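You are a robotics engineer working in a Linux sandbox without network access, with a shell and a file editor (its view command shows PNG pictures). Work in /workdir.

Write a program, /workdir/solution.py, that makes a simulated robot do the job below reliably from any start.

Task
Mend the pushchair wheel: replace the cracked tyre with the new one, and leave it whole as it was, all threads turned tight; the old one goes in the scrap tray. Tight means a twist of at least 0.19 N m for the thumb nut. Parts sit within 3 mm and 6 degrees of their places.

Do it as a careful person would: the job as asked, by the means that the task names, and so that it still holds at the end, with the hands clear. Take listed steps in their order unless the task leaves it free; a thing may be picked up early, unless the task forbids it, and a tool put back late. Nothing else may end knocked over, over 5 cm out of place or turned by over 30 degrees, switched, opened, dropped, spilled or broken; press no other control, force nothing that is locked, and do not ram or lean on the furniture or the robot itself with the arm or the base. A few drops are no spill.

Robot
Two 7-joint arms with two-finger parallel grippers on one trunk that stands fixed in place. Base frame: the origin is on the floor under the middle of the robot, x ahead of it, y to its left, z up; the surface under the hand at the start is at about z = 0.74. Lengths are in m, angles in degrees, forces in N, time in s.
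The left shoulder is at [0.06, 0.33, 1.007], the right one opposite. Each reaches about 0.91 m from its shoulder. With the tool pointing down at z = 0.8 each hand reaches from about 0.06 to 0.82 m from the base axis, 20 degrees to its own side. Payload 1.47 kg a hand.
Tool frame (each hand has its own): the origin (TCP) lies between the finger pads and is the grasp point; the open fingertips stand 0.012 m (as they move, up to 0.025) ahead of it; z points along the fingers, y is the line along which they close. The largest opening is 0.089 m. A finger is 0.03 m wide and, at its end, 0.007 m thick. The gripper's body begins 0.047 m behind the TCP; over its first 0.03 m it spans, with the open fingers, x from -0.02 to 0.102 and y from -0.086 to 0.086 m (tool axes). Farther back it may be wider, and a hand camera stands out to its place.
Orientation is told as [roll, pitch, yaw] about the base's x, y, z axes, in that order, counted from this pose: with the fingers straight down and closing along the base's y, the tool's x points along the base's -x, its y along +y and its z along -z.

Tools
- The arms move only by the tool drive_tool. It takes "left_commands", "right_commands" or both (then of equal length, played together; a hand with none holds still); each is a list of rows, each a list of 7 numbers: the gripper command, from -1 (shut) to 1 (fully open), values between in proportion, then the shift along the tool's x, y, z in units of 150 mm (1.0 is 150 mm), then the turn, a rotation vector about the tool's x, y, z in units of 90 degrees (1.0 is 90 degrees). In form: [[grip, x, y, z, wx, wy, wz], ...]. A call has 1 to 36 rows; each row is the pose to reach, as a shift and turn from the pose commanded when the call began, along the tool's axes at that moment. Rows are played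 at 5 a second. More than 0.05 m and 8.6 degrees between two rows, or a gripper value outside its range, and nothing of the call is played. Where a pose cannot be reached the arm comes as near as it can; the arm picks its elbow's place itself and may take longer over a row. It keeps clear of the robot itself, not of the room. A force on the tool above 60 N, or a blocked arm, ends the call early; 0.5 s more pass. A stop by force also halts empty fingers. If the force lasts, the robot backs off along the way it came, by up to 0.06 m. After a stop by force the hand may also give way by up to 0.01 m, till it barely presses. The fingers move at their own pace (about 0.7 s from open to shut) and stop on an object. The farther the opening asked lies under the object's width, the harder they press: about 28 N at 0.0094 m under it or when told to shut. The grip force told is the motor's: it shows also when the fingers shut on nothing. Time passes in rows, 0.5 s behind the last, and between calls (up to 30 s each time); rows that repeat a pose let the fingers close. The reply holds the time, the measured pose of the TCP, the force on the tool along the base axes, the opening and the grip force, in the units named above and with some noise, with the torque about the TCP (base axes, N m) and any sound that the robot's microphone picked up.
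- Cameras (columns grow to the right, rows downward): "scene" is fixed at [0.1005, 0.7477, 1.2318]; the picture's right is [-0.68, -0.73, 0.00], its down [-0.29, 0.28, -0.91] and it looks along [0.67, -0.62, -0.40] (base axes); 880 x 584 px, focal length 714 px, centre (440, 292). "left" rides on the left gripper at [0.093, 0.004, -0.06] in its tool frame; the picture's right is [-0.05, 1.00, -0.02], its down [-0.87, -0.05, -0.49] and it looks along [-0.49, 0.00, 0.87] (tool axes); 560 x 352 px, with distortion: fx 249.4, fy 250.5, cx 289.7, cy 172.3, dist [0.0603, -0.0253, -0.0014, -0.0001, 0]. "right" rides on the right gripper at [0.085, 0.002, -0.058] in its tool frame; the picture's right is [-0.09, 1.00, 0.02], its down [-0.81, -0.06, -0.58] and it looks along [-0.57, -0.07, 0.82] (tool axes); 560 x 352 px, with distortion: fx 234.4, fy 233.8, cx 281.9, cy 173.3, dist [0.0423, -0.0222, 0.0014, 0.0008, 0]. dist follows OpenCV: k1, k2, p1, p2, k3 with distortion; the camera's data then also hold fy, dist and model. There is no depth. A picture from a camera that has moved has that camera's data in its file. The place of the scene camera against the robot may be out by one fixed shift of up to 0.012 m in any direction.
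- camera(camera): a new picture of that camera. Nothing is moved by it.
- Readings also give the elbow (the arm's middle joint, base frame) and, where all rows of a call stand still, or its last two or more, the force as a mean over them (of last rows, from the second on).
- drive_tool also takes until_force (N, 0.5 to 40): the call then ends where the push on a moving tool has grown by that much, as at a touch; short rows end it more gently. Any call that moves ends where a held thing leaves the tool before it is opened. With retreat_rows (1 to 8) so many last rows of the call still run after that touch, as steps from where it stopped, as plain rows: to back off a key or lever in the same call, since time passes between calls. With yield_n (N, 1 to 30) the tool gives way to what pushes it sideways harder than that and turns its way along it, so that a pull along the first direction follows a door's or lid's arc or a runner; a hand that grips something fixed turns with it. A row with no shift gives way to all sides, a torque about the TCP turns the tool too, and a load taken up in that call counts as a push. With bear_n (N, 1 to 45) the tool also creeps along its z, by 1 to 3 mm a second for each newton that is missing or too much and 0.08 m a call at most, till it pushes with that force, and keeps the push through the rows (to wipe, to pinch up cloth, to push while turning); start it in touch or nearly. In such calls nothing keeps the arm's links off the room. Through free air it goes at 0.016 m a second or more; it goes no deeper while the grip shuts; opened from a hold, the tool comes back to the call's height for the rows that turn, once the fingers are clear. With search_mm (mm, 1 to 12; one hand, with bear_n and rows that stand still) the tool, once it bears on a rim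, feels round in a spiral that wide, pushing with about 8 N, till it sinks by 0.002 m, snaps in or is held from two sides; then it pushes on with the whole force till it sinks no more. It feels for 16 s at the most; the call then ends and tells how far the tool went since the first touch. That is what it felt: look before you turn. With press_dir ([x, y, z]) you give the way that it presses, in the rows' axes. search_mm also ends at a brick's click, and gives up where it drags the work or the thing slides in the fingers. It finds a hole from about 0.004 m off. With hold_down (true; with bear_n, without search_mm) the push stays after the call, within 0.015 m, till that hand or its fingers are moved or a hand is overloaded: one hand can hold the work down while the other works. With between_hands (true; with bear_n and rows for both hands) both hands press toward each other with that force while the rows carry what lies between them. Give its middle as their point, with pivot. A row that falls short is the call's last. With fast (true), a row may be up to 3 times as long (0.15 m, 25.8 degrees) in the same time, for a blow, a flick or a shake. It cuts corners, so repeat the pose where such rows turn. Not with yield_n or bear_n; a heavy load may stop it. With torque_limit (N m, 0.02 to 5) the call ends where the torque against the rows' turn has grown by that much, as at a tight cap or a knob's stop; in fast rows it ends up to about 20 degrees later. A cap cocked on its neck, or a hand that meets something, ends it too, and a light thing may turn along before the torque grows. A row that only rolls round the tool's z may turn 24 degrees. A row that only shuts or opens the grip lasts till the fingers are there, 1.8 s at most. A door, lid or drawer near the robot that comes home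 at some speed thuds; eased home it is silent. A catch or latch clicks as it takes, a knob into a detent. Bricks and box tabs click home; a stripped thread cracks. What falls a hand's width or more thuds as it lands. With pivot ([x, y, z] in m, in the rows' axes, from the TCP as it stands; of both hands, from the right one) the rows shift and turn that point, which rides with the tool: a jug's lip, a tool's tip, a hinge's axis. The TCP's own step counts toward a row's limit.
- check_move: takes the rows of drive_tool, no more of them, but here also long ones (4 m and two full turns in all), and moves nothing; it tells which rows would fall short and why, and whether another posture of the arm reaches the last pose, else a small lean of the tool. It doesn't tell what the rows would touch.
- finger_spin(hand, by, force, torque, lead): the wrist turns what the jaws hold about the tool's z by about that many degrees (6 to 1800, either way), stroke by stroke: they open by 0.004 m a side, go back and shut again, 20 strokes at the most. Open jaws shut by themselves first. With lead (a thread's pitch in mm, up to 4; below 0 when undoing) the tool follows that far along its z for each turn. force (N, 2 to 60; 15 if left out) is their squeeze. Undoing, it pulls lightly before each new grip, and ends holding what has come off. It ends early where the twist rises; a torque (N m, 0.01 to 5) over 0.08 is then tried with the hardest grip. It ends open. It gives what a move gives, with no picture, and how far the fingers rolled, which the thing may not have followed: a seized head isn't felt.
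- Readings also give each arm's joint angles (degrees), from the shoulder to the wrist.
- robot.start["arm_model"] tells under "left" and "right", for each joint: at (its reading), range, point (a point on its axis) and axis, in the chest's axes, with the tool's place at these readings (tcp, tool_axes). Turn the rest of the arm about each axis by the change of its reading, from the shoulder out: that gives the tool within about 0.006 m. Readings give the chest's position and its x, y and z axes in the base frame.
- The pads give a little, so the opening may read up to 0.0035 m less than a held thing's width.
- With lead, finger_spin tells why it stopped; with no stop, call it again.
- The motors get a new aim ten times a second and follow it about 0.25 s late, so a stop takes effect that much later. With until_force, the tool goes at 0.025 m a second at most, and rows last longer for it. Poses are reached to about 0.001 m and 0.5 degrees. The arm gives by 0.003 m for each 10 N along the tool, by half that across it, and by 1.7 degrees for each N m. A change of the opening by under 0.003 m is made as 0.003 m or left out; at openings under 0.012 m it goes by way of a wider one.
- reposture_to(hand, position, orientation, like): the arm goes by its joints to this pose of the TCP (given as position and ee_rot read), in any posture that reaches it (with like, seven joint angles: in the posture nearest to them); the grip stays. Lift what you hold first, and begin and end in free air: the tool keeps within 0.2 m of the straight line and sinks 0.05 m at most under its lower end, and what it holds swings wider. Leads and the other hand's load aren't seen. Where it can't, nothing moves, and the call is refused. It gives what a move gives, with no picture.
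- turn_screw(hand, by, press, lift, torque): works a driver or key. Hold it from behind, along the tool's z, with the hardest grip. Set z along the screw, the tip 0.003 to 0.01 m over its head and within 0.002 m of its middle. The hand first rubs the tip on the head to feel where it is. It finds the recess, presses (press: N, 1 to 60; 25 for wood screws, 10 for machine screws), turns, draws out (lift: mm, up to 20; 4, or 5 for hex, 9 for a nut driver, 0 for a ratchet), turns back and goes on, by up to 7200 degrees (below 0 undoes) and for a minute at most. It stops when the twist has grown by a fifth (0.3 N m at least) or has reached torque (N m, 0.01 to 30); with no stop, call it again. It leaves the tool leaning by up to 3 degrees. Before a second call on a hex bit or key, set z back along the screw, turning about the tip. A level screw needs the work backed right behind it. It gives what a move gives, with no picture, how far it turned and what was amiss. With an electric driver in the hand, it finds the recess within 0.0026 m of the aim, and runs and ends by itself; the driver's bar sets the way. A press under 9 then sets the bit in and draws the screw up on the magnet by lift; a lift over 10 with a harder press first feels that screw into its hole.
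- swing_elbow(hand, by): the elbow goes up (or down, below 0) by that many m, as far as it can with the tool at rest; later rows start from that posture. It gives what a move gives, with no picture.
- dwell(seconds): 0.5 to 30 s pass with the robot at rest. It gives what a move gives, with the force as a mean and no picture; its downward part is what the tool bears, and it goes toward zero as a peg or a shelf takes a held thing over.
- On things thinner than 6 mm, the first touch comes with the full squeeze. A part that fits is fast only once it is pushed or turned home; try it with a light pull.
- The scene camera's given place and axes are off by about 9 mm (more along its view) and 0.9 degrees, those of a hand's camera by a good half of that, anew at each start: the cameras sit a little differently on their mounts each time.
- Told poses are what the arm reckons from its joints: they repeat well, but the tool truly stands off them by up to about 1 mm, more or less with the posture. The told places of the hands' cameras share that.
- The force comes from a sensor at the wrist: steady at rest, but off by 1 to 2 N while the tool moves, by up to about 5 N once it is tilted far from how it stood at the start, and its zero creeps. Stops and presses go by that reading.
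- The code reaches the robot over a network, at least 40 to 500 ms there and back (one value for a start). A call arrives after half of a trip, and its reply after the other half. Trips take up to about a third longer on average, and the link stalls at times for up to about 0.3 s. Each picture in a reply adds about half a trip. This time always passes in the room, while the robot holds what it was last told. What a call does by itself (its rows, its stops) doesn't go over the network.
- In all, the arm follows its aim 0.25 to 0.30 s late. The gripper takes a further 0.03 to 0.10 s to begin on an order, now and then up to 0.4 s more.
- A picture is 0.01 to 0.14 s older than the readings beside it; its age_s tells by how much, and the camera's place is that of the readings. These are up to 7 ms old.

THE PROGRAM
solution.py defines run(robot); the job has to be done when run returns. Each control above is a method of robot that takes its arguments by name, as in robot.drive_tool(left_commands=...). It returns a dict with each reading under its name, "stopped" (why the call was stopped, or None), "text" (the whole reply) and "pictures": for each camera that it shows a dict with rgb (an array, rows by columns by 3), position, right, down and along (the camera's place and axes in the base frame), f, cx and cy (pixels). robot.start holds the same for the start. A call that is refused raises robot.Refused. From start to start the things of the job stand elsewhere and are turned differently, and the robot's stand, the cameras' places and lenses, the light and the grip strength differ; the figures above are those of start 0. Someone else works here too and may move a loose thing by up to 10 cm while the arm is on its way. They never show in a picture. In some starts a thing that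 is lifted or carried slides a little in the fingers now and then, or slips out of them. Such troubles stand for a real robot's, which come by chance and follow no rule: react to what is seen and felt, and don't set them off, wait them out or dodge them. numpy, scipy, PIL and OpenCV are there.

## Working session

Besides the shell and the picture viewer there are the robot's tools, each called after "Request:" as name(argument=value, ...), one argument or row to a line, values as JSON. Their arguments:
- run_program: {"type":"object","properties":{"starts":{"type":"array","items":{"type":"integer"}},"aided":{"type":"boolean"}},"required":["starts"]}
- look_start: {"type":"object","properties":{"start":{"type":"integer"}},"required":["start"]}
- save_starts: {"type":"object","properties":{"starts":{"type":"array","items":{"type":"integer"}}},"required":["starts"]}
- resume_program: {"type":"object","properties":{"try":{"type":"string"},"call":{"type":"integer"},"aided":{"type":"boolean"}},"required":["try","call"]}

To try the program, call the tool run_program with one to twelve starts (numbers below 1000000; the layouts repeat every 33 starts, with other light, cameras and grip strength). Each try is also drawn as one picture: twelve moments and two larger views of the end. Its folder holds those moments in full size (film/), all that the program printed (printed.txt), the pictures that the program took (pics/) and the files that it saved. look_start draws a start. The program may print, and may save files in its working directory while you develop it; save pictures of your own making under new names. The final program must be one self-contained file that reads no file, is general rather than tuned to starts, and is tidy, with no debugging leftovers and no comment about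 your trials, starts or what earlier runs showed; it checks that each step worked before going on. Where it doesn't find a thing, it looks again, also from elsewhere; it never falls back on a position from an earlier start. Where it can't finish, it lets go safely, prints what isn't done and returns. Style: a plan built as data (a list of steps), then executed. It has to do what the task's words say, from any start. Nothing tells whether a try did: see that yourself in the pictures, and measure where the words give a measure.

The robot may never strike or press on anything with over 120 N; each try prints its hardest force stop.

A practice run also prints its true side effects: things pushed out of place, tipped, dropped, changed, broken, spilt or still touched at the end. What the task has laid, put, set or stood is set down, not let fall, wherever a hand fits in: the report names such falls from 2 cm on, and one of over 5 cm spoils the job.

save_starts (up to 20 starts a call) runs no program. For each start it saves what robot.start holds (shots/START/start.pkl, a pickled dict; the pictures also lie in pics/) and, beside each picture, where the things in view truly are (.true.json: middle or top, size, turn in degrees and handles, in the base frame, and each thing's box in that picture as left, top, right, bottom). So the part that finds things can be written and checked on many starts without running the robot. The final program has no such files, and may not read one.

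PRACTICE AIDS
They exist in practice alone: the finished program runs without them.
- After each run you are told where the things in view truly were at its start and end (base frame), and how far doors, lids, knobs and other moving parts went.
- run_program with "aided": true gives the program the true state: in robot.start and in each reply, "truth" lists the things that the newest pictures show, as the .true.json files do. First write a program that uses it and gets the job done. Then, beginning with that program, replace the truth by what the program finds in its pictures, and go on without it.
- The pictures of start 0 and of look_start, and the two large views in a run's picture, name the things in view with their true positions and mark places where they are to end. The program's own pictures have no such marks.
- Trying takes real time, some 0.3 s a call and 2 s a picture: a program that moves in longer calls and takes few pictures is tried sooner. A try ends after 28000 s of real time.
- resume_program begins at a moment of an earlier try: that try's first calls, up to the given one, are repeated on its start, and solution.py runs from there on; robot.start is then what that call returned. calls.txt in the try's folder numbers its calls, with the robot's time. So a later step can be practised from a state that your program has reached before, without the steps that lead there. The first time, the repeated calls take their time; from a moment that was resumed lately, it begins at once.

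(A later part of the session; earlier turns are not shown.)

```bash
cd /workdir && sed -n 1270,1609p solution.py
```

```text
        watch()
        self.lower(foot + 0.04 * UP, yaw)
        watch()
        known = self.check_hold()
        place, angles = self.hand_pose(foot, yaw)
        blocked = self.arm.move(place + 0.03 * UP, angles=angles, until_force=8)
        touched = blocked or self.arm.feel_down(place - 0.025 * UP)
        self.require_grip()
        if not touched:
            raise Trouble(f"the {self.hold.part.name} did not meet the table")
        if known and self.arm.place[2] > place[2] + 0.012:
            self.avoid(foot)
        self.release()

    def park(self, *also_for):
        part = self.hold.part
        self.set_down(self.free_spot(0.072 if self.askew(TOPPLED) else part.radius, [self.arm, *also_for], but=part))
        self.locate(part)

    def take(self, part, carrier):
        """Gets a part into this arm's hand; one out of its reach is handed over by way of the table."""
        if not self.hold:
            arm, foot = carrier if self.on_table(part) else self.main, self.poses[part].foot
            self.pick_with(arm if self.on_wheel(part) else self.arm_for(foot, arm, part.offset), part)
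        if part is RIM and self.rim_overturned:
            self.turn_over()
        if self.arm is not carrier:
            self.park(carrier)
            self.pick_with(carrier, part)

    def empty_tray(self):
        """Takes the cracked tyre out again, so that the fingers get at a part that has fallen in beside it."""
        self.locate(OLD_TYRE)
        self.pick_with(self.arm_for(self.tray.foot, self.main, OLD_TYRE.offset), OLD_TYRE)
        self.park()

    def turn_over(self):
        """Passes the rim to the other hand, which takes it by its other boss and so brings its other face up."""
        def place_for(arm, back):
            return middle + (RIM.depth - RIM.height / 2 + back) * np.sign(arm.shoulder * [0, 1, 0])

        def roll_inward(arm, *stages):
            for roll in stages:
                place = place_for(arm, 0.05 + HAND_LENGTH * (1 - np.sin(np.radians(roll))))
                arm.move(place, angles=[roll * np.sign(arm.shoulder[1]), 0, -180])
                arm.raise_elbow()

        self.require_straight(5)
        giver, taker, middle = self.arm, self.partner(self.arm), np.array([0.48, 0, self.table + 0.33])
        for arm, gap in ((taker, RIM.opening), (giver, None)):
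            self.arm = arm
            self.travel(place_for(arm, 0.3), [0, 0, -180], gap)
            roll_inward(arm, 30, 60, 90)
        giver.move(place_for(giver, 0), rest=1)
        foot, axes = self.held_pose()
        middle = foot + RIM.height / 2 * axes[:, 2]
        taker.move(place_for(taker, 0.03), place_for(taker, 0), step=0.004, until_force=5)
        taker.move(gap=0)
        if abs(taker.gap - RIM.width) < 0.004:
            giver.hold, taker.hold = None, Hold(RIM, RIM.depth * UP, TOOL_DOWN)
            self.arm, self.as_taken, self.rim_overturned = taker, taker.hold, False
        holder, empty = self.arm, self.partner(self.arm)
        empty.move(gap=RIM.opening)
        for arm in (empty, holder):
            roll_inward(arm, 90, 60, 30, 0)
        self.call_up(holder)
        if self.rim_overturned:
            raise Trouble("the other hand did not get hold of the outer rim")

    def arm_for(self, foot, preferred, overhang):
        """An arm that comes within this overhang of a place, if possible hardly leaning its hand."""
        for least, arm in product((-0.01, -LEANING_REACH), (preferred, self.partner(preferred))):
            if arm.spare_reach(foot, self.table + TRAVEL_HEIGHT) + overhang > least:
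                return arm
        raise Trouble("neither arm reaches far enough")

    def pick_with(self, arm, part):
        if arm is not self.arm:
            self.work_with(arm)
            if self.on_table(part) and not arm.mount.any():
                self.calibrate(part.shape, part.colour, part.shape, self.poses[part].foot)
            self.locate(part)
        if self.failed_grasps and self.in_tray(self.poses[part].foot, -0.03):
            self.locate_tray()
        self.pick(part)

    def put_on(self):
        """Slides the held part over the axle, turned as it was, and feels for the way in if it catches."""
        arm, part = self.arm, self.hold.part
        seat = self.hub + (part.seat + part.proud) * UP
        yaw = self.roomiest_yaw(seat)
        if part in (RIM, SPACER, CAP):
            azimuth = arm.azimuth(self.hub)
            turn = wrap(180 - azimuth - bearing((TOOL_DOWN @ self.hold.axes)[:, 0])) - 180
            yaw = azimuth + np.clip(turn, -355, -5)
        if not self.askew():
            self.carry(seat, yaw)
        self.require_straight()
        self.lower(self.hub + (part.entry + 0.008) * UP, yaw)
        self.require_straight()
        home = self.hand_pose(seat, yaw)[0]
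        arm.move(at_height(home, arm.aim[2]), angles=self.hand_pose(seat, yaw)[1])
        arm.feel_down(home - 0.005 * UP)
        self.require_grip()
        highest = home[2] + (0.008 if part is CAP else 0.004)
        if arm.place[2] > highest:
            arm.move(rest=2, bear_n=6, search_mm=5)
            self.require_grip()
        if arm.place[2] > highest:
            self.lift_clear()
            self.let_go()
            raise Trouble(f"the {part.name} did not slide on")
        self.release()

    # ------------------------------------------------------------ the plan's steps

    def find_wheel(self):
        def spot_wheel(view):
            return search(view, WHEEL_SHAPE, RED, level_grid(self.hub, 0.55, 0.0025, UNSURE_LEVELS), ROUGH)

        wheel = best_of(spot_wheel(View(picture)) for picture in self.robot.start["pictures"].values())
        for arm in self.arms:
            if wheel.share < SURE:
                self.call_up(arm)
                ahead = self.hub + [-0.1, arm.shoulder[1] / 2, 0]
                wheel = next((seen for seen in map(spot_wheel, self.views_of(ahead, 0.33, 0.15))
                              if seen.share > SURE), UNSEEN)
        if wheel.share < SURE:
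            raise Trouble("the wheel is not to be seen")
        self.hub = at_height(wheel.foot, TOLD_TABLE)
        self.main = min(self.arms, key=lambda arm: apart(arm.shoulder, self.hub))
        self.call_up(self.main)

    def survey(self):
        """Finds the new tyre, the tray and the bare parts of the table, and the wheel again."""
        views, wheel, tyre = [], UNSEEN, UNSEEN
        feet = level_grid(self.hub, 0.48, 0.003, UNSURE_LEVELS)
        for view in self.views_of(self.hub - 0.18 * heading(self.arm.azimuth(self.hub)), 0.36, 0.18, -10):
            views.append(view)
            wheel = best_of([wheel, search(view, WHEEL_SHAPE, RED, feet[apart(feet, self.hub) < 0.1], ROUGH)])
            tyre = best_of([tyre, search(view, TYRE_SHAPE, BLACK, feet[apart(feet, self.hub) > 0.1], ROUGH)])
            self.spot_tray(view, self.hub, 0.5)
            if self.tray and min(wheel.share, tyre.share) > SURE:
                self.hub, self.poses[NEW_TYRE] = at_height(wheel.foot, self.table), tyre
                known = [(self.hub, 0.11), (tyre.foot, 0.1), (self.tray.foot, 0.165)]
                self.hover(BETWEEN_ARMS, 0.36, -10)
                self.map = TableMap([views[0], self.look()], self.hub, known)
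                return
        raise Trouble("the wheel, the new tyre and the scrap tray are not all to be seen")

    def feel_table(self):
        spot = self.free_spot(0.02, [self.arm]) + tip_length(0) * UP
        self.travel(spot + 0.03 * UP, [0, 0, self.arm.azimuth(spot) + WORKING_TURN], gap=0)
        heights = []
        for _ in range(2):
            if not self.arm.feel_down(spot - 0.03 * UP):
                raise Trouble("the fingers did not meet the table")
            heights.append(self.arm.place[2] - tip_length(0))
            self.arm.move(self.arm.aim + 0.008 * UP)
        if np.ptp(heights) > 0.0015:
            raise Trouble("two touches of the table disagree")
        self.hub = at_height(self.hub, np.mean(heights))
        self.poses[NEW_TYRE] = self.poses[NEW_TYRE]._replace(foot=at_height(self.poses[NEW_TYRE].foot, self.table))

    def measure_axle(self):
        self.hub, views = self.calibrate(WHEEL_SHAPE, RED, FLANGE_SHAPE, self.hub)
        self.spokes = spoke_angle(views, self.hub + RIM.seat * UP)
        self.fork = max((spun(self.spokes + between) for between in range(30, 360, 60)),
                        key=lambda axes: np.sum(apart(self.map.clutter, self.hub + 0.125 * axes[:, 0]) < 0.02))
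        for part in (CAP, NUT, SPACER, RIM, OLD_TYRE):
            self.poses[part] = Sighting(1.0, self.hub + part.seat * UP, UPRIGHT)

    def set_aside(self, part):
        if not self.hold:
            self.locate(part)
            if self.on_table(part):
                return
        self.take(part, self.main)
        self.park()
        if not self.on_table(part):
            raise Trouble(f"the {part.name} does not stand on the table")

    def scrap(self, part):
        def scrapped():
            self.locate(part)
            return self.in_tray(self.poses[part].foot, 0.065)

        def watch_tray():
            if self.spot_tray(self.look(), goal, 0.13) and apart(self.tray.foot, goal) > 0.012:
                raise Trouble("the scrap tray is no longer where it was")

        if not self.hold:
            self.locate_tray()
            if scrapped() and part is not self.fallen:
                return
        self.take(part, self.arm_for(self.tray.foot, self.main, part.offset))
        self.locate_tray()
        goal = at_height(self.tray.foot, self.table + TRAY_FLOOR)
        self.set_down(goal, watch_tray)
        self.locate_tray()
        if not scrapped():
            raise Trouble(f"the {part.name} does not lie in the tray")

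    def mount(self, part):
        if self.hold and self.hold.part is not part:
            self.park()
        if not self.hold:
            self.work_with(self.main)
            self.locate(part)
            if self.seated(part, part.proud) and not (part.large and part is self.fallen):
                return
            if self.failed_grasps and all(self.in_tray(self.poses[each].foot, 0.0) for each in (part, OLD_TYRE)):
                self.empty_tray()
        self.take(part, self.main)
        self.put_on()
        self.locate(part)
        if not self.seated(part, part.proud):
            raise Trouble(f"the {part.name} does not sit in its place")

    def align_rim(self):
        """Fits the outer rim, and turns it in its seat if its spokes do not stand as they did."""
        self.mount(RIM)
        error = wrap(bearing(self.poses[RIM].axes[:, 0]), 60)
        if abs(error) > 3:
            self.reach_for(RIM)
            self.arm.move(gap=0)
            self.arm.move(angles=self.arm.aim_angles - [0, 0, error], rest=1)
            self.arm.move(gap=RIM.opening)
            self.mount(RIM)

    def tighten(self):
        arm = self.main
        self.mount(NUT)
        level = self.poses[NUT].foot[2] + NUT.depth
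        self.travel(at_height(self.hub, level), [0, 0, arm.azimuth(self.hub) + WORKING_TURN], NUT.opening)
        for _ in range(8):
            stopped = arm.spin(by=1800, force=20, lead=THREAD_PITCH_MM, torque=TIGHT)
            self.follow_nut()
            if "twist" in stopped:
                break
        if not self.seated(NUT, 0.0):
            self.set_aside(NUT)
            raise Trouble("the thumb nut did not run down to its seat")
        if "twist" not in arm.spin(by=40, force=20, lead=THREAD_PITCH_MM, torque=TIGHT):
            raise Trouble("the thumb nut does not resist a second twist")
        self.rise()

    def press_cap(self):
        arm = self.main
        self.mount(CAP)
        top = self.hub + (CAP.seat + CAP.height + tip_length(0)) * UP
        for force, step in ((28, 0.002), (40, 0.003)):
            if not arm.last_heard("snap"):
                self.travel(top + 0.01 * UP, [0, 0, arm.azimuth(self.hub) + WORKING_TURN], gap=0)
                arm.feel_down(top - 0.05 * UP, force, step)
                self.rise()
        arm.move(gap=CAP.opening)
        self.locate(CAP)
        if not arm.last_heard("snap") or not self.seated(CAP, 0.0):
            self.set_aside(CAP)
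            raise Trouble("the hub cap did not snap home")

    def withdraw(self):
        self.send(self.arm, ASIDE)

    # ------------------------------------------------------------ after a trouble

    def lift_clear(self):
        """Lifts the hand: with the part if that is still held and comes freely, else with open fingers."""
        arm = self.arm = next((arm for arm in self.arms if arm.hold), self.arm)
        above = at_height(arm.aim, max(arm.aim[2], self.travel_level))
        if arm.hold and (not self.gripping(arm.hold.part) or arm.move(above, until_force=20)):
            self.poses[arm.hold.part] = Sighting(0.0, *self.held_pose())
            arm.hold, self.fallen = None, arm.hold.part
        if not arm.hold and arm.grip == -1:
            arm.move(gap=max(arm.gap + 0.012, 0.04))
        self.rise()

    def sort_arms(self):
        self.call_up(self.arm if self.hold else self.main)

    def let_go(self):
        if self.hold:
            self.set_down(self.free_spot(self.hold.part.radius, [self.arm], but=self.hold.part))


# ---------------------------------------------------------------- the plan

PLAN = [
    ("find the wheel", Job.find_wheel),
    ("look over the table", Job.survey),
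    ("feel the table's height", Job.feel_table),
    ("measure where the axle is", Job.measure_axle),
    ("measure where the scrap tray is", Job.locate_tray),
    ("pull the hub cap off", Job.set_aside, CAP),
    ("unscrew the thumb nut", Job.set_aside, NUT),
    ("take the spacer off", Job.set_aside, SPACER),
    ("take the outer rim off", Job.set_aside, RIM),
    ("put the cracked tyre in the scrap tray", Job.scrap, OLD_TYRE),
    ("fit the new tyre", Job.mount, NEW_TYRE),
    ("fit the outer rim, turned as it was", Job.align_rim),
    ("fit the spacer", Job.mount, SPACER),
    ("fit the thumb nut and turn it tight", Job.tighten),
    ("fit the hub cap and press it home", Job.press_cap),
    ("see that the cracked tyre is still in the tray", Job.scrap, OLD_TYRE),
    ("take the hands clear", Job.withdraw),
]
AFTER_TROUBLE = [("lift the hand clear", Job.lift_clear), ("sort the arms out", Job.sort_arms)]
GIVING_UP = [("put down what is held", Job.let_go), ("take the hands clear", Job.withdraw)]
TRIES = 10


def attempt(job, title, action, *arguments):
    """Runs one action. Returns whether it worked."""
    try:
        action(job, *arguments)
        return True
    except (Trouble, job.robot.Refused) as trouble:
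        print(f"Trying to {title}: {trouble}")
        return False


def persist(job, step):
    for _ in range(TRIES):
        if attempt(job, *step):
            return True
        for remedy in AFTER_TROUBLE:
            attempt(job, *remedy)
    return False


def run(robot):
    job = Job(robot)
    for number, step in enumerate(PLAN):
        if not persist(job, step):
            for last_step in GIVING_UP:
                persist(job, last_step)
            print("Not done:", "; ".join(title for title, *_ in PLAN[number:]))
            return
    print("The wheel is mended, and the cracked tyre lies in the scrap tray.")
```

Request:
run_program(
  starts=[1012,1013,1014,1015,1016,1017,1018,1019,1020,1021,1022,1023],
)

```text
start 1012: the program ran to its end; ended at 1058 s after 311 calls; force stops 0; side effects: none; picture: runs/050_start1012/film.png
truly, at the start (base frame, m): inner rim middle [0.651, 0.073, 0.798], turned -85.0 degrees; new tyre middle [0.523, 0.265, 0.764], turned -76.0 degrees; outer rim middle [0.651, 0.073, 0.825], turned -85.0 degrees; hub cap middle [0.651, 0.073, 0.862], turned -85.0 degrees; cracked tyre middle [0.651, 0.073, 0.808], turned -85.0 degrees; scrap top [0.613, -0.151, 0.753], turned -129.0 degrees
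truly, at the end (base frame, m): inner rim middle [0.651, 0.073, 0.798], turned -85.0 degrees; new tyre middle [0.651, 0.074, 0.808], turned -40.0 degrees; outer rim middle [0.651, 0.073, 0.825], turned -85.0 degrees; hub cap middle [0.651, 0.073, 0.862], turned -85.0 degrees; cracked tyre middle [0.615, -0.154, 0.768], turned -93.0 degrees; scrap top [0.613, -0.151, 0.753], turned -129.0 degrees
The wheel is mended, and the cracked tyre lies in the scrap tray.

start 1013: the program ran to its end; ended at 922 s after 304 calls; force stops 0; side effects: none; picture: runs/050_start1013/film.png
truly, at the start (base frame, m): new tyre middle [0.417, 0.393, 0.763], turned 149.0 degrees; outer rim middle [0.61, 0.267, 0.824], turned -82.0 degrees; hub cap middle [0.61, 0.267, 0.861], turned -82.0 degrees; cracked tyre middle [0.61, 0.267, 0.807], turned -82.0 degrees; scrap top [0.736, 0.001, 0.752], turned -52.0 degrees; wheel leaflet middle [0.839, 0.378, 0.881], turned -77.0 degrees
truly, at the end (base frame, m): new tyre middle [0.61, 0.268, 0.807], turned 154.0 degrees; outer rim middle [0.611, 0.267, 0.824], turned -81.0 degrees; hub cap middle [0.61, 0.267, 0.861], turned -82.0 degrees; cracked tyre middle [0.736, 0.001, 0.767], turned -123.0 degrees; scrap top [0.736, 0.001, 0.752], turned -52.0 degrees
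Trying to unscrew the thumb nut: the thumb nut has slipped out of the fingers
The wheel is mended, and the cracked tyre lies in the scrap tray.

start 1014: the program ran to its end; ended at 1078 s after 357 calls; force stops 0; side effects: none; picture: runs/050_start1014/film.png
truly, at the start (base frame, m): new tyre middle [0.588, 0.523, 0.763], turned -142.0 degrees; outer rim middle [0.68, 0.298, 0.824], turned -79.0 degrees; hub cap middle [0.68, 0.298, 0.861], turned -79.0 degrees; cracked tyre middle [0.68, 0.298, 0.807], turned -79.0 degrees; scrap top [0.667, 0.066, 0.752], turned -111.0 degrees; scrap tray middle [0.667, 0.066, 0.762], turned -111.0 degrees
truly, at the end (base frame, m): new tyre middle [0.68, 0.298, 0.807], turned -164.0 degrees; outer rim middle [0.68, 0.298, 0.824], turned -79.0 degrees; hub cap middle [0.68, 0.298, 0.861], turned -78.0 degrees; cracked tyre middle [0.667, 0.064, 0.767], turned -89.0 degrees; scrap top [0.666, 0.063, 0.752], turned -110.0 degrees
Trying to take the spacer off: the left arm did not arrive: stopped in row 4 (left hand): the held thing left the tool; the commanded pose is now the measured one
Trying to fit the outer rim, turned as it was: the outer rim is no longer where it was
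The wheel is mended, and the cracked tyre lies in the scrap tray.

start 1015: the program ran to its end; ended at 1086 s after 348 calls; force stops 0; side effects: none; picture: runs/050_start1015/film.png
truly, at the start (base frame, m): new tyre middle [0.711, 0.214, 0.75], turned 176.0 degrees; outer rim middle [0.663, 0.064, 0.811], turned -98.0 degrees; hub cap middle [0.663, 0.064, 0.848], turned -98.0 degrees; cracked tyre middle [0.663, 0.064, 0.794], turned -98.0 degrees; scrap top [0.622, -0.213, 0.739], turned -120.0 degrees; scrap tray middle [0.622, -0.213, 0.749], turned -120.0 degrees
truly, at the end (base frame, m): new tyre middle [0.663, 0.064, 0.794], turned 161.0 degrees; outer rim middle [0.663, 0.064, 0.811], turned -100.0 degrees; hub cap middle [0.663, 0.064, 0.848], turned -98.0 degrees; cracked tyre middle [0.624, -0.216, 0.754], turned -85.0 degrees; scrap top [0.622, -0.213, 0.739], turned -120.0 degrees
The wheel is mended, and the cracked tyre lies in the scrap tray.

start 1016: the program ran to its end; ended at 887 s after 309 calls; force stops 0; side effects: none; picture: runs/050_start1016/film.png
truly, at the start (base frame, m): new tyre middle [0.702, -0.42, 0.749], turned -152.0 degrees; outer rim middle [0.675, -0.169, 0.81], turned -88.0 degrees; hub cap middle [0.675, -0.169, 0.847], turned -88.0 degrees; cracked tyre middle [0.675, -0.169, 0.793], turned -88.0 degrees; scrap top [0.598, 0.1, 0.738], turned -89.0 degrees
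truly, at the end (base frame, m): new tyre middle [0.673, -0.169, 0.793], turned -131.0 degrees; outer rim middle [0.675, -0.169, 0.81], turned -89.0 degrees; hub cap middle [0.675, -0.169, 0.847], turned -88.0 degrees; cracked tyre middle [0.601, 0.099, 0.753], turned -76.0 degrees; scrap top [0.598, 0.1, 0.738], turned -89.0 degrees
The wheel is mended, and the cracked tyre lies in the scrap tray.

start 1017: the program ran to its end; ended at 1029 s after 309 calls; force stops 0; side effects: none; picture: runs/050_start1017/film.png
truly, at the start (base frame, m): inner rim middle [0.682, -0.165, 0.78], turned -85.0 degrees; new tyre middle [0.657, -0.451, 0.746], turned 45.0 degrees; outer rim middle [0.682, -0.165, 0.807], turned -85.0 degrees; hub cap middle [0.682, -0.165, 0.844], turned -85.0 degrees; cracked tyre middle [0.682, -0.165, 0.79], turned -85.0 degrees; scrap top [0.717, 0.047, 0.735], turned -58.0 degrees; scrap tray middle [0.717, 0.047, 0.745], turned -58.0 degrees
truly, at the end (base frame, m): inner rim middle [0.682, -0.165, 0.78], turned -89.0 degrees; new tyre middle [0.681, -0.165, 0.79], turned 68.0 degrees; outer rim middle [0.682, -0.165, 0.807], turned -87.0 degrees; hub cap middle [0.682, -0.165, 0.844], turned -86.0 degrees; cracked tyre middle [0.718, 0.046, 0.75], turned -121.0 degrees; scrap top [0.717, 0.047, 0.735], turned -58.0 degrees
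The wheel is mended, and the cracked tyre lies in the scrap tray.

start 1018: the program ran to its end; ended at 958 s after 349 calls; force stops 0; side effects: none; picture: runs/050_start1018/film.png
truly, at the start (base frame, m): new tyre middle [0.455, 0.457, 0.765], turned -34.0 degrees; outer rim middle [0.637, 0.284, 0.826], turned -77.0 degrees; hub cap middle [0.637, 0.284, 0.862], turned -77.0 degrees; cracked tyre middle [0.637, 0.284, 0.809], turned -77.0 degrees; scrap top [0.654, 0.004, 0.754], turned -79.0 degrees; scrap tray middle [0.654, 0.004, 0.764], turned -79.0 degrees
truly, at the end (base frame, m): new tyre middle [0.637, 0.285, 0.809], turned -16.0 degrees; outer rim middle [0.637, 0.284, 0.825], turned -78.0 degrees; hub cap middle [0.637, 0.284, 0.862], turned -78.0 degrees; cracked tyre middle [0.656, 0.001, 0.769], turned -133.0 degrees; scrap top [0.654, 0.004, 0.754], turned -79.0 degrees
Trying to unscrew the thumb nut: the left arm did not arrive: stopped in row 7 (left hand): the held thing left the tool; the commanded pose is now the measured one
Trying to fit the thumb nut and turn it tight: the thumb nut sat askew in the fingers
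Trying to fit the thumb nut and turn it tight: the left arm did not arrive: stopped in row 6 (left hand): the held thing left the tool; the commanded pose is now the measured one
The wheel is mended, and the cracked tyre lies in the scrap tray.

start 1019: the program ran to its end; ended at 904 s after 303 calls; force stops 0; side effects: none; picture: runs/050_start1019/film.png
truly, at the start (base frame, m): new tyre middle [0.624, -0.414, 0.754], turned -41.0 degrees; outer rim middle [0.616, -0.144, 0.815], turned -87.0 degrees; hub cap middle [0.616, -0.144, 0.852], turned -87.0 degrees; cracked tyre middle [0.616, -0.144, 0.798], turned -87.0 degrees; scrap top [0.578, 0.06, 0.743], turned -107.0 degrees; scrap tray middle [0.578, 0.06, 0.753], turned -107.0 degrees
truly, at the end (base frame, m): new tyre middle [0.616, -0.144, 0.798], turned -16.0 degrees; outer rim middle [0.616, -0.144, 0.815], turned -88.0 degrees; hub cap middle [0.616, -0.144, 0.852], turned -87.0 degrees; cracked tyre middle [0.578, 0.061, 0.758], turned -99.0 degrees; scrap top [0.578, 0.06, 0.743], turned -107.0 degrees
The wheel is mended, and the cracked tyre lies in the scrap tray.

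start 1020: the program ran to its end; ended at 1005 s after 308 calls; force stops 0; side effects: none; picture: runs/050_start1020/film.png
truly, at the start (base frame, m): new tyre middle [0.642, -0.486, 0.763], turned -96.0 degrees; outer rim middle [0.679, -0.168, 0.824], turned -96.0 degrees; hub cap middle [0.679, -0.168, 0.861], turned -96.0 degrees; cracked tyre middle [0.679, -0.168, 0.807], turned -96.0 degrees; scrap top [0.663, 0.004, 0.752], turned -65.0 degrees
truly, at the end (base frame, m): new tyre middle [0.678, -0.168, 0.807], turned -67.0 degrees; outer rim middle [0.678, -0.168, 0.824], turned -98.0 degrees; hub cap middle [0.679, -0.168, 0.861], turned -95.0 degrees; cracked tyre middle [0.664, 0.003, 0.767], turned -80.0 degrees; scrap top [0.663, 0.004, 0.752], turned -65.0 degrees
The wheel is mended, and the cracked tyre lies in the scrap tray.

start 1021: the program ran to its end; ended at 836 s after 298 calls; force stops 0; side effects: none; picture: runs/050_start1021/film.png
truly, at the start (base frame, m): inner rim middle [0.63, 0.131, 0.798], turned -90.0 degrees; new tyre middle [0.535, 0.273, 0.764], turned 131.0 degrees; outer rim middle [0.63, 0.131, 0.825], turned -90.0 degrees; hub cap middle [0.63, 0.131, 0.862], turned -90.0 degrees; cracked tyre middle [0.63, 0.131, 0.808], turned -90.0 degrees; scrap top [0.584, -0.053, 0.753], turned -101.0 degrees; scrap tray middle [0.584, -0.053, 0.763], turned -101.0 degrees
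truly, at the end (base frame, m): inner rim middle [0.63, 0.131, 0.798], turned -90.0 degrees; new tyre middle [0.631, 0.131, 0.808], turned 170.0 degrees; outer rim middle [0.63, 0.131, 0.825], turned -89.0 degrees; hub cap middle [0.63, 0.131, 0.862], turned -90.0 degrees; cracked tyre middle [0.586, -0.057, 0.768], turned -147.0 degrees; scrap top [0.585, -0.053, 0.753], turned -101.0 degrees
The wheel is mended, and the cracked tyre lies in the scrap tray.

start 1022: the program ran to its end; ended at 1009 s after 349 calls; force stops 0; side effects: none; picture: runs/050_start1022/film.png
truly, at the start (base frame, m): new tyre middle [0.658, 0.445, 0.75], turned 48.0 degrees; outer rim middle [0.676, 0.166, 0.811], turned -85.0 degrees; hub cap middle [0.676, 0.166, 0.848], turned -85.0 degrees; cracked tyre middle [0.676, 0.166, 0.794], turned -85.0 degrees; scrap top [0.738, -0.103, 0.739], turned -85.0 degrees
truly, at the end (base frame, m): new tyre middle [0.676, 0.165, 0.794], turned 20.0 degrees; outer rim middle [0.676, 0.166, 0.811], turned -85.0 degrees; hub cap middle [0.676, 0.166, 0.848], turned -86.0 degrees; cracked tyre middle [0.74, -0.104, 0.754], turned 42.0 degrees; scrap top [0.738, -0.103, 0.739], turned -85.0 degrees
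The wheel is mended, and the cracked tyre lies in the scrap tray.

start 1023: the program ran to its end; ended at 892 s after 305 calls; force stops 0; side effects: none; picture: runs/050_start1023/film.png
truly, at the start (base frame, m): new tyre middle [0.57, 0.428, 0.755], turned 1.0 degrees; outer rim middle [0.648, 0.264, 0.816], turned -79.0 degrees; hub cap middle [0.648, 0.264, 0.853], turned -79.0 degrees; cracked tyre middle [0.648, 0.264, 0.799], turned -79.0 degrees; scrap top [0.689, 0.015, 0.744], turned -80.0 degrees; scrap tray middle [0.689, 0.015, 0.754], turned -80.0 degrees
truly, at the end (base frame, m): new tyre middle [0.648, 0.264, 0.799], turned 33.0 degrees; outer rim middle [0.648, 0.264, 0.816], turned -78.0 degrees; hub cap middle [0.648, 0.264, 0.853], turned -78.0 degrees; cracked tyre middle [0.691, 0.013, 0.759], turned -130.0 degrees; scrap top [0.689, 0.015, 0.744], turned -80.0 degrees
The wheel is mended, and the cracked tyre lies in the scrap tray.
```

View /workdir/runs/050_start1018/film.png

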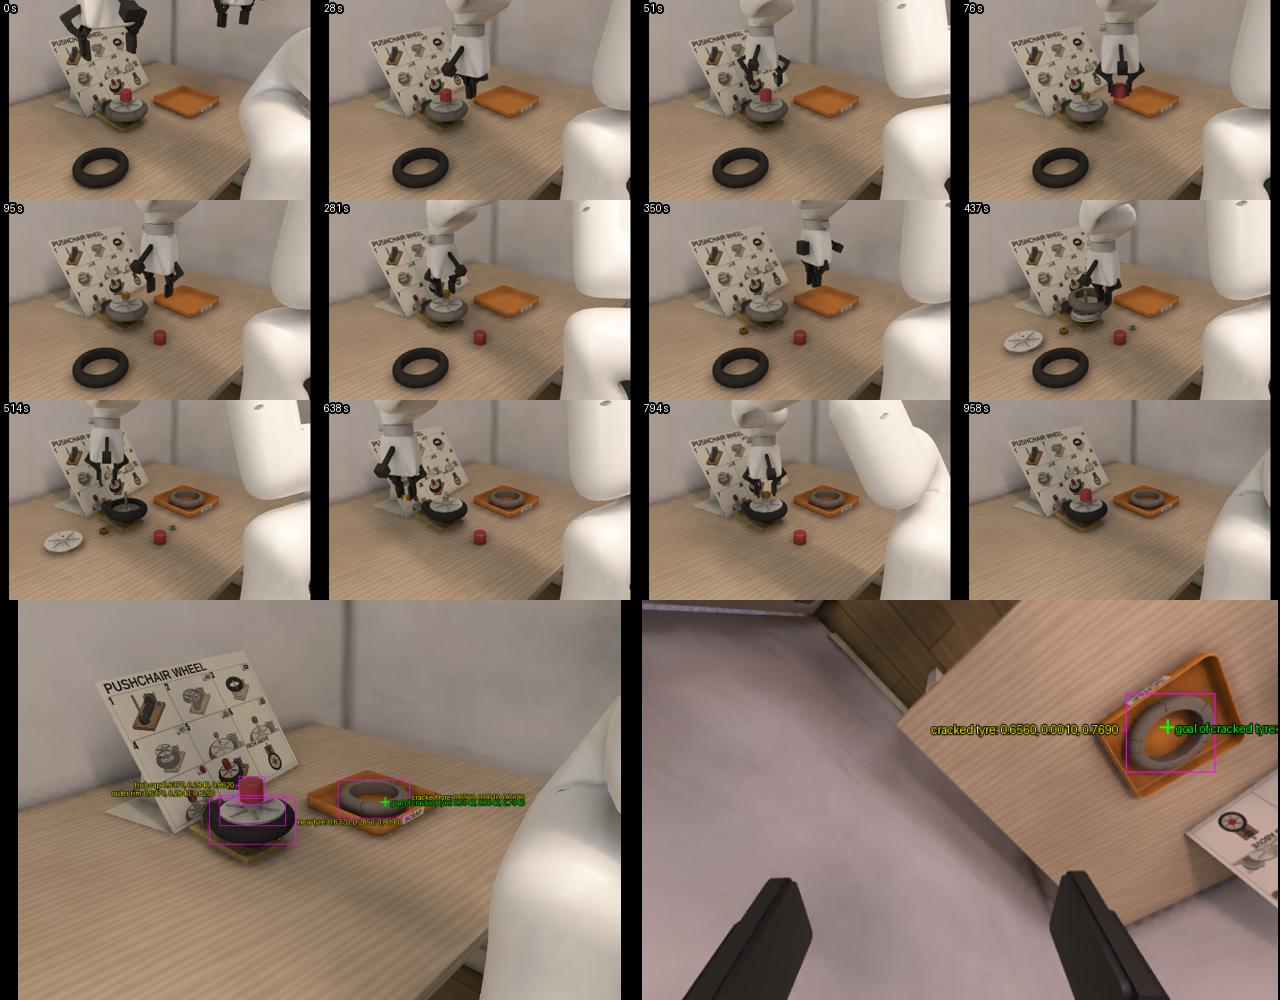

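```bash
cd /workdir && for s in 1013 1014 1018; do echo == $s; ls runs/050_start$s/pics | grep png | tail -14 | tr '\n' ' '; echo; grep -n "finger_spin" runs/050_start$s/calls.txt | tail -4 | cut -c1-260; done; tail -40 runs/050_start1018/calls.txt | cut -c1-200
```

```text
== 1013
289_left.png 293_left.png 297_left.png 300_left.png 307_left.png 311_left.png 313_left.png 316_left.png 318_left.png 322_left.png 328_left.png 335_left.png 337_left.png 339_left.png 
259:259 754.8 s finger_spin
262:262 816.3 s finger_spin
265:265 841.0 s finger_spin
268:268 854.6 s finger_spin
== 1014
344_left.png 348_left.png 352_left.png 355_left.png 361_left.png 366_left.png 368_left.png 371_left.png 373_left.png 377_left.png 383_left.png 389_left.png 391_left.png 393_left.png 
312:312 909.8 s finger_spin
315:315 971.6 s finger_spin
318:318 995.9 s finger_spin
321:321 1009.3 s finger_spin
== 1018
335_left.png 339_left.png 343_left.png 346_left.png 354_left.png 358_left.png 360_left.png 363_left.png 365_left.png 369_left.png 375_left.png 382_left.png 384_left.png 386_left.png 
303:303 794.4 s finger_spin
306:306 854.9 s finger_spin
309:309 878.4 s finger_spin
312:312 891.4 s finger_spin
310 878.6 s camera
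311 879.6 s drive_tool
312 891.4 s finger_spin
313 892.7 s drive_tool
314 893.8 s swing_elbow
315 898.6 s drive_tool
316 901.5 s drive_tool
317 901.7 s camera
318 905.0 s drive_tool
319 910.8 s drive_tool
320 911.7 s drive_tool
321 912.0 s camera
322 915.2 s drive_tool
323 915.4 s camera
324 917.3 s drive_tool
325 921.2 s drive_tool
326 921.4 s camera
327 924.2 s drive_tool
328 924.3 s camera
329 925.3 s drive_tool
330 927.4 s drive_tool
331 928.3 s drive_tool
332 928.5 s camera
333 929.5 s drive_tool
334 934.8 s drive_tool
335 935.9 s drive_tool
336 937.2 s drive_tool
337 938.8 s drive_tool
338 938.9 s camera
339 941.0 s drive_tool
340 945.3 s drive_tool
341 946.4 s drive_tool
342 947.9 s drive_tool
343 949.5 s drive_tool
344 949.7 s camera
345 952.7 s drive_tool
346 952.9 s camera
347 955.2 s drive_tool
348 955.4 s camera
349 958.1 s reposture_to
```

```bash
cd /workdir && cat > /tmp/mont.py <<'E'
import glob,cv2,numpy as np
tiles=[]
for s in range(1012,1024):
    d=f'runs/050_start{s}'
    calls=[l.split() for l in open(d+'/calls.txt') if l.strip() and l.split()[0].isdigit()]
    last=max(i for i,c in enumerate(calls) if c[3]=='finger_spin')
    after=sum(c[3]=='camera' for c in calls[last:])
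    pics=sorted(glob.glob(d+'/pics/*.png'))
    p=pics[-after-1]
    im=cv2.imread(p)[70:330,150:420]
    im=cv2.resize(im,None,fx=1.3,fy=1.3,interpolation=cv2.INTER_CUBIC)
    cv2.putText(im,f'{s} {p.split("/")[-1]}',(4,16),0,0.5,(0,255,255),1)
    tiles.append(im)
cv2.imwrite('/tmp/nuts050.png',np.vstack([np.hstack(tiles[i:i+4]) for i in range(0,12,4)]))
E
python3 /tmp/mont.py; cmp solution.py runs/050_start1012/solution.py && echo same; python3 -m py_compile solution.py && echo compiles; grep -nE "open\(|truth|pickle|imwrite|np\.load" solution.py
```

```text
same
compiles
```

View /tmp/nuts050.png

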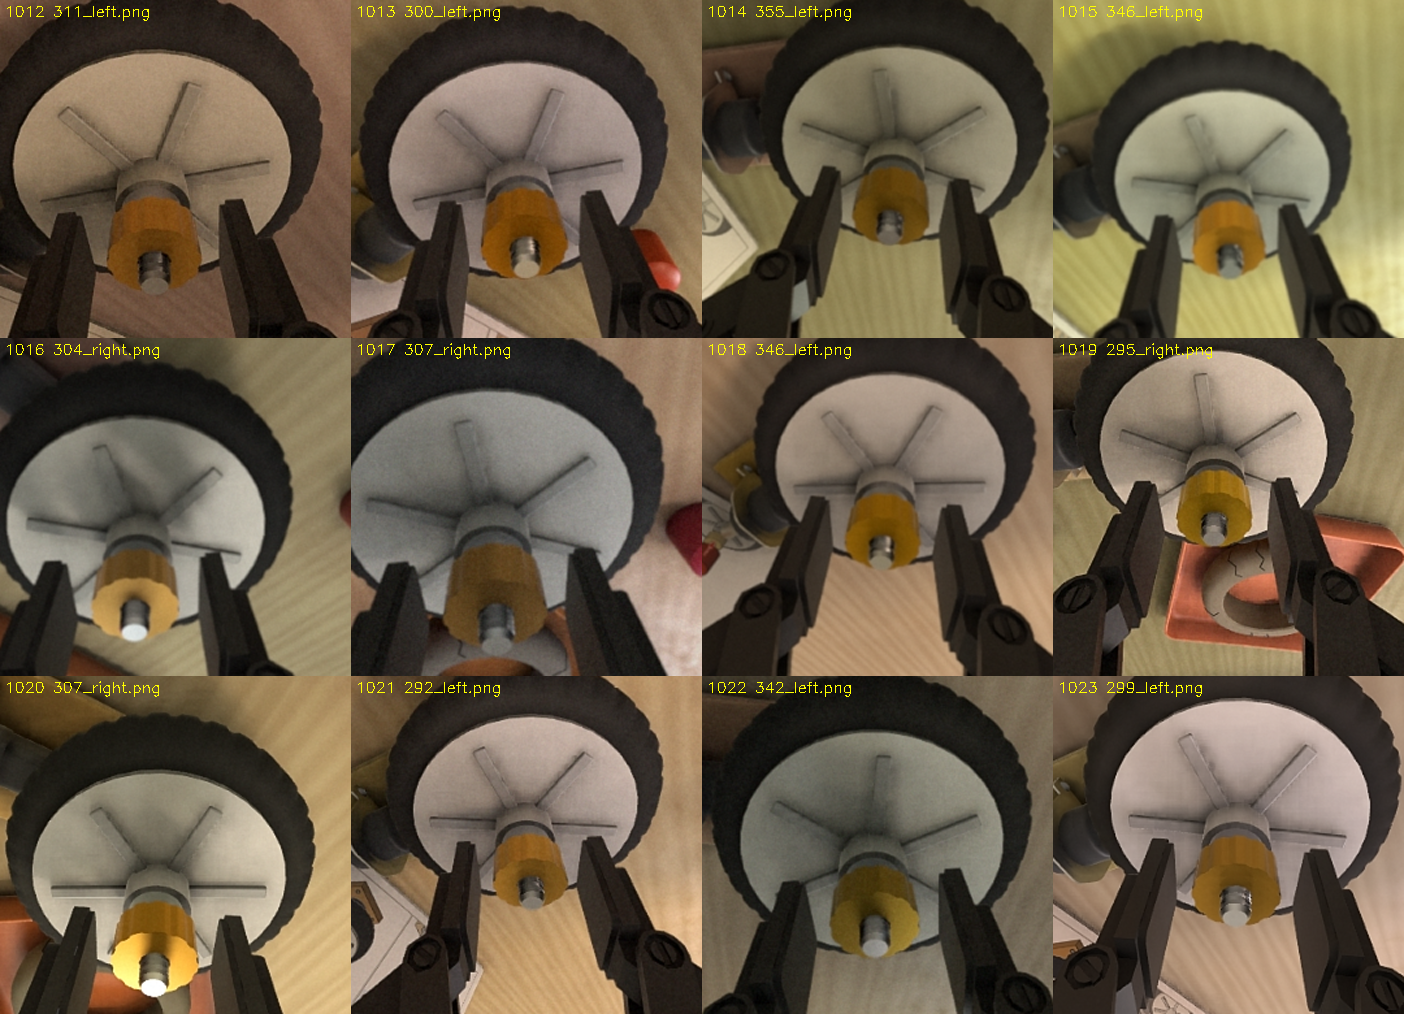

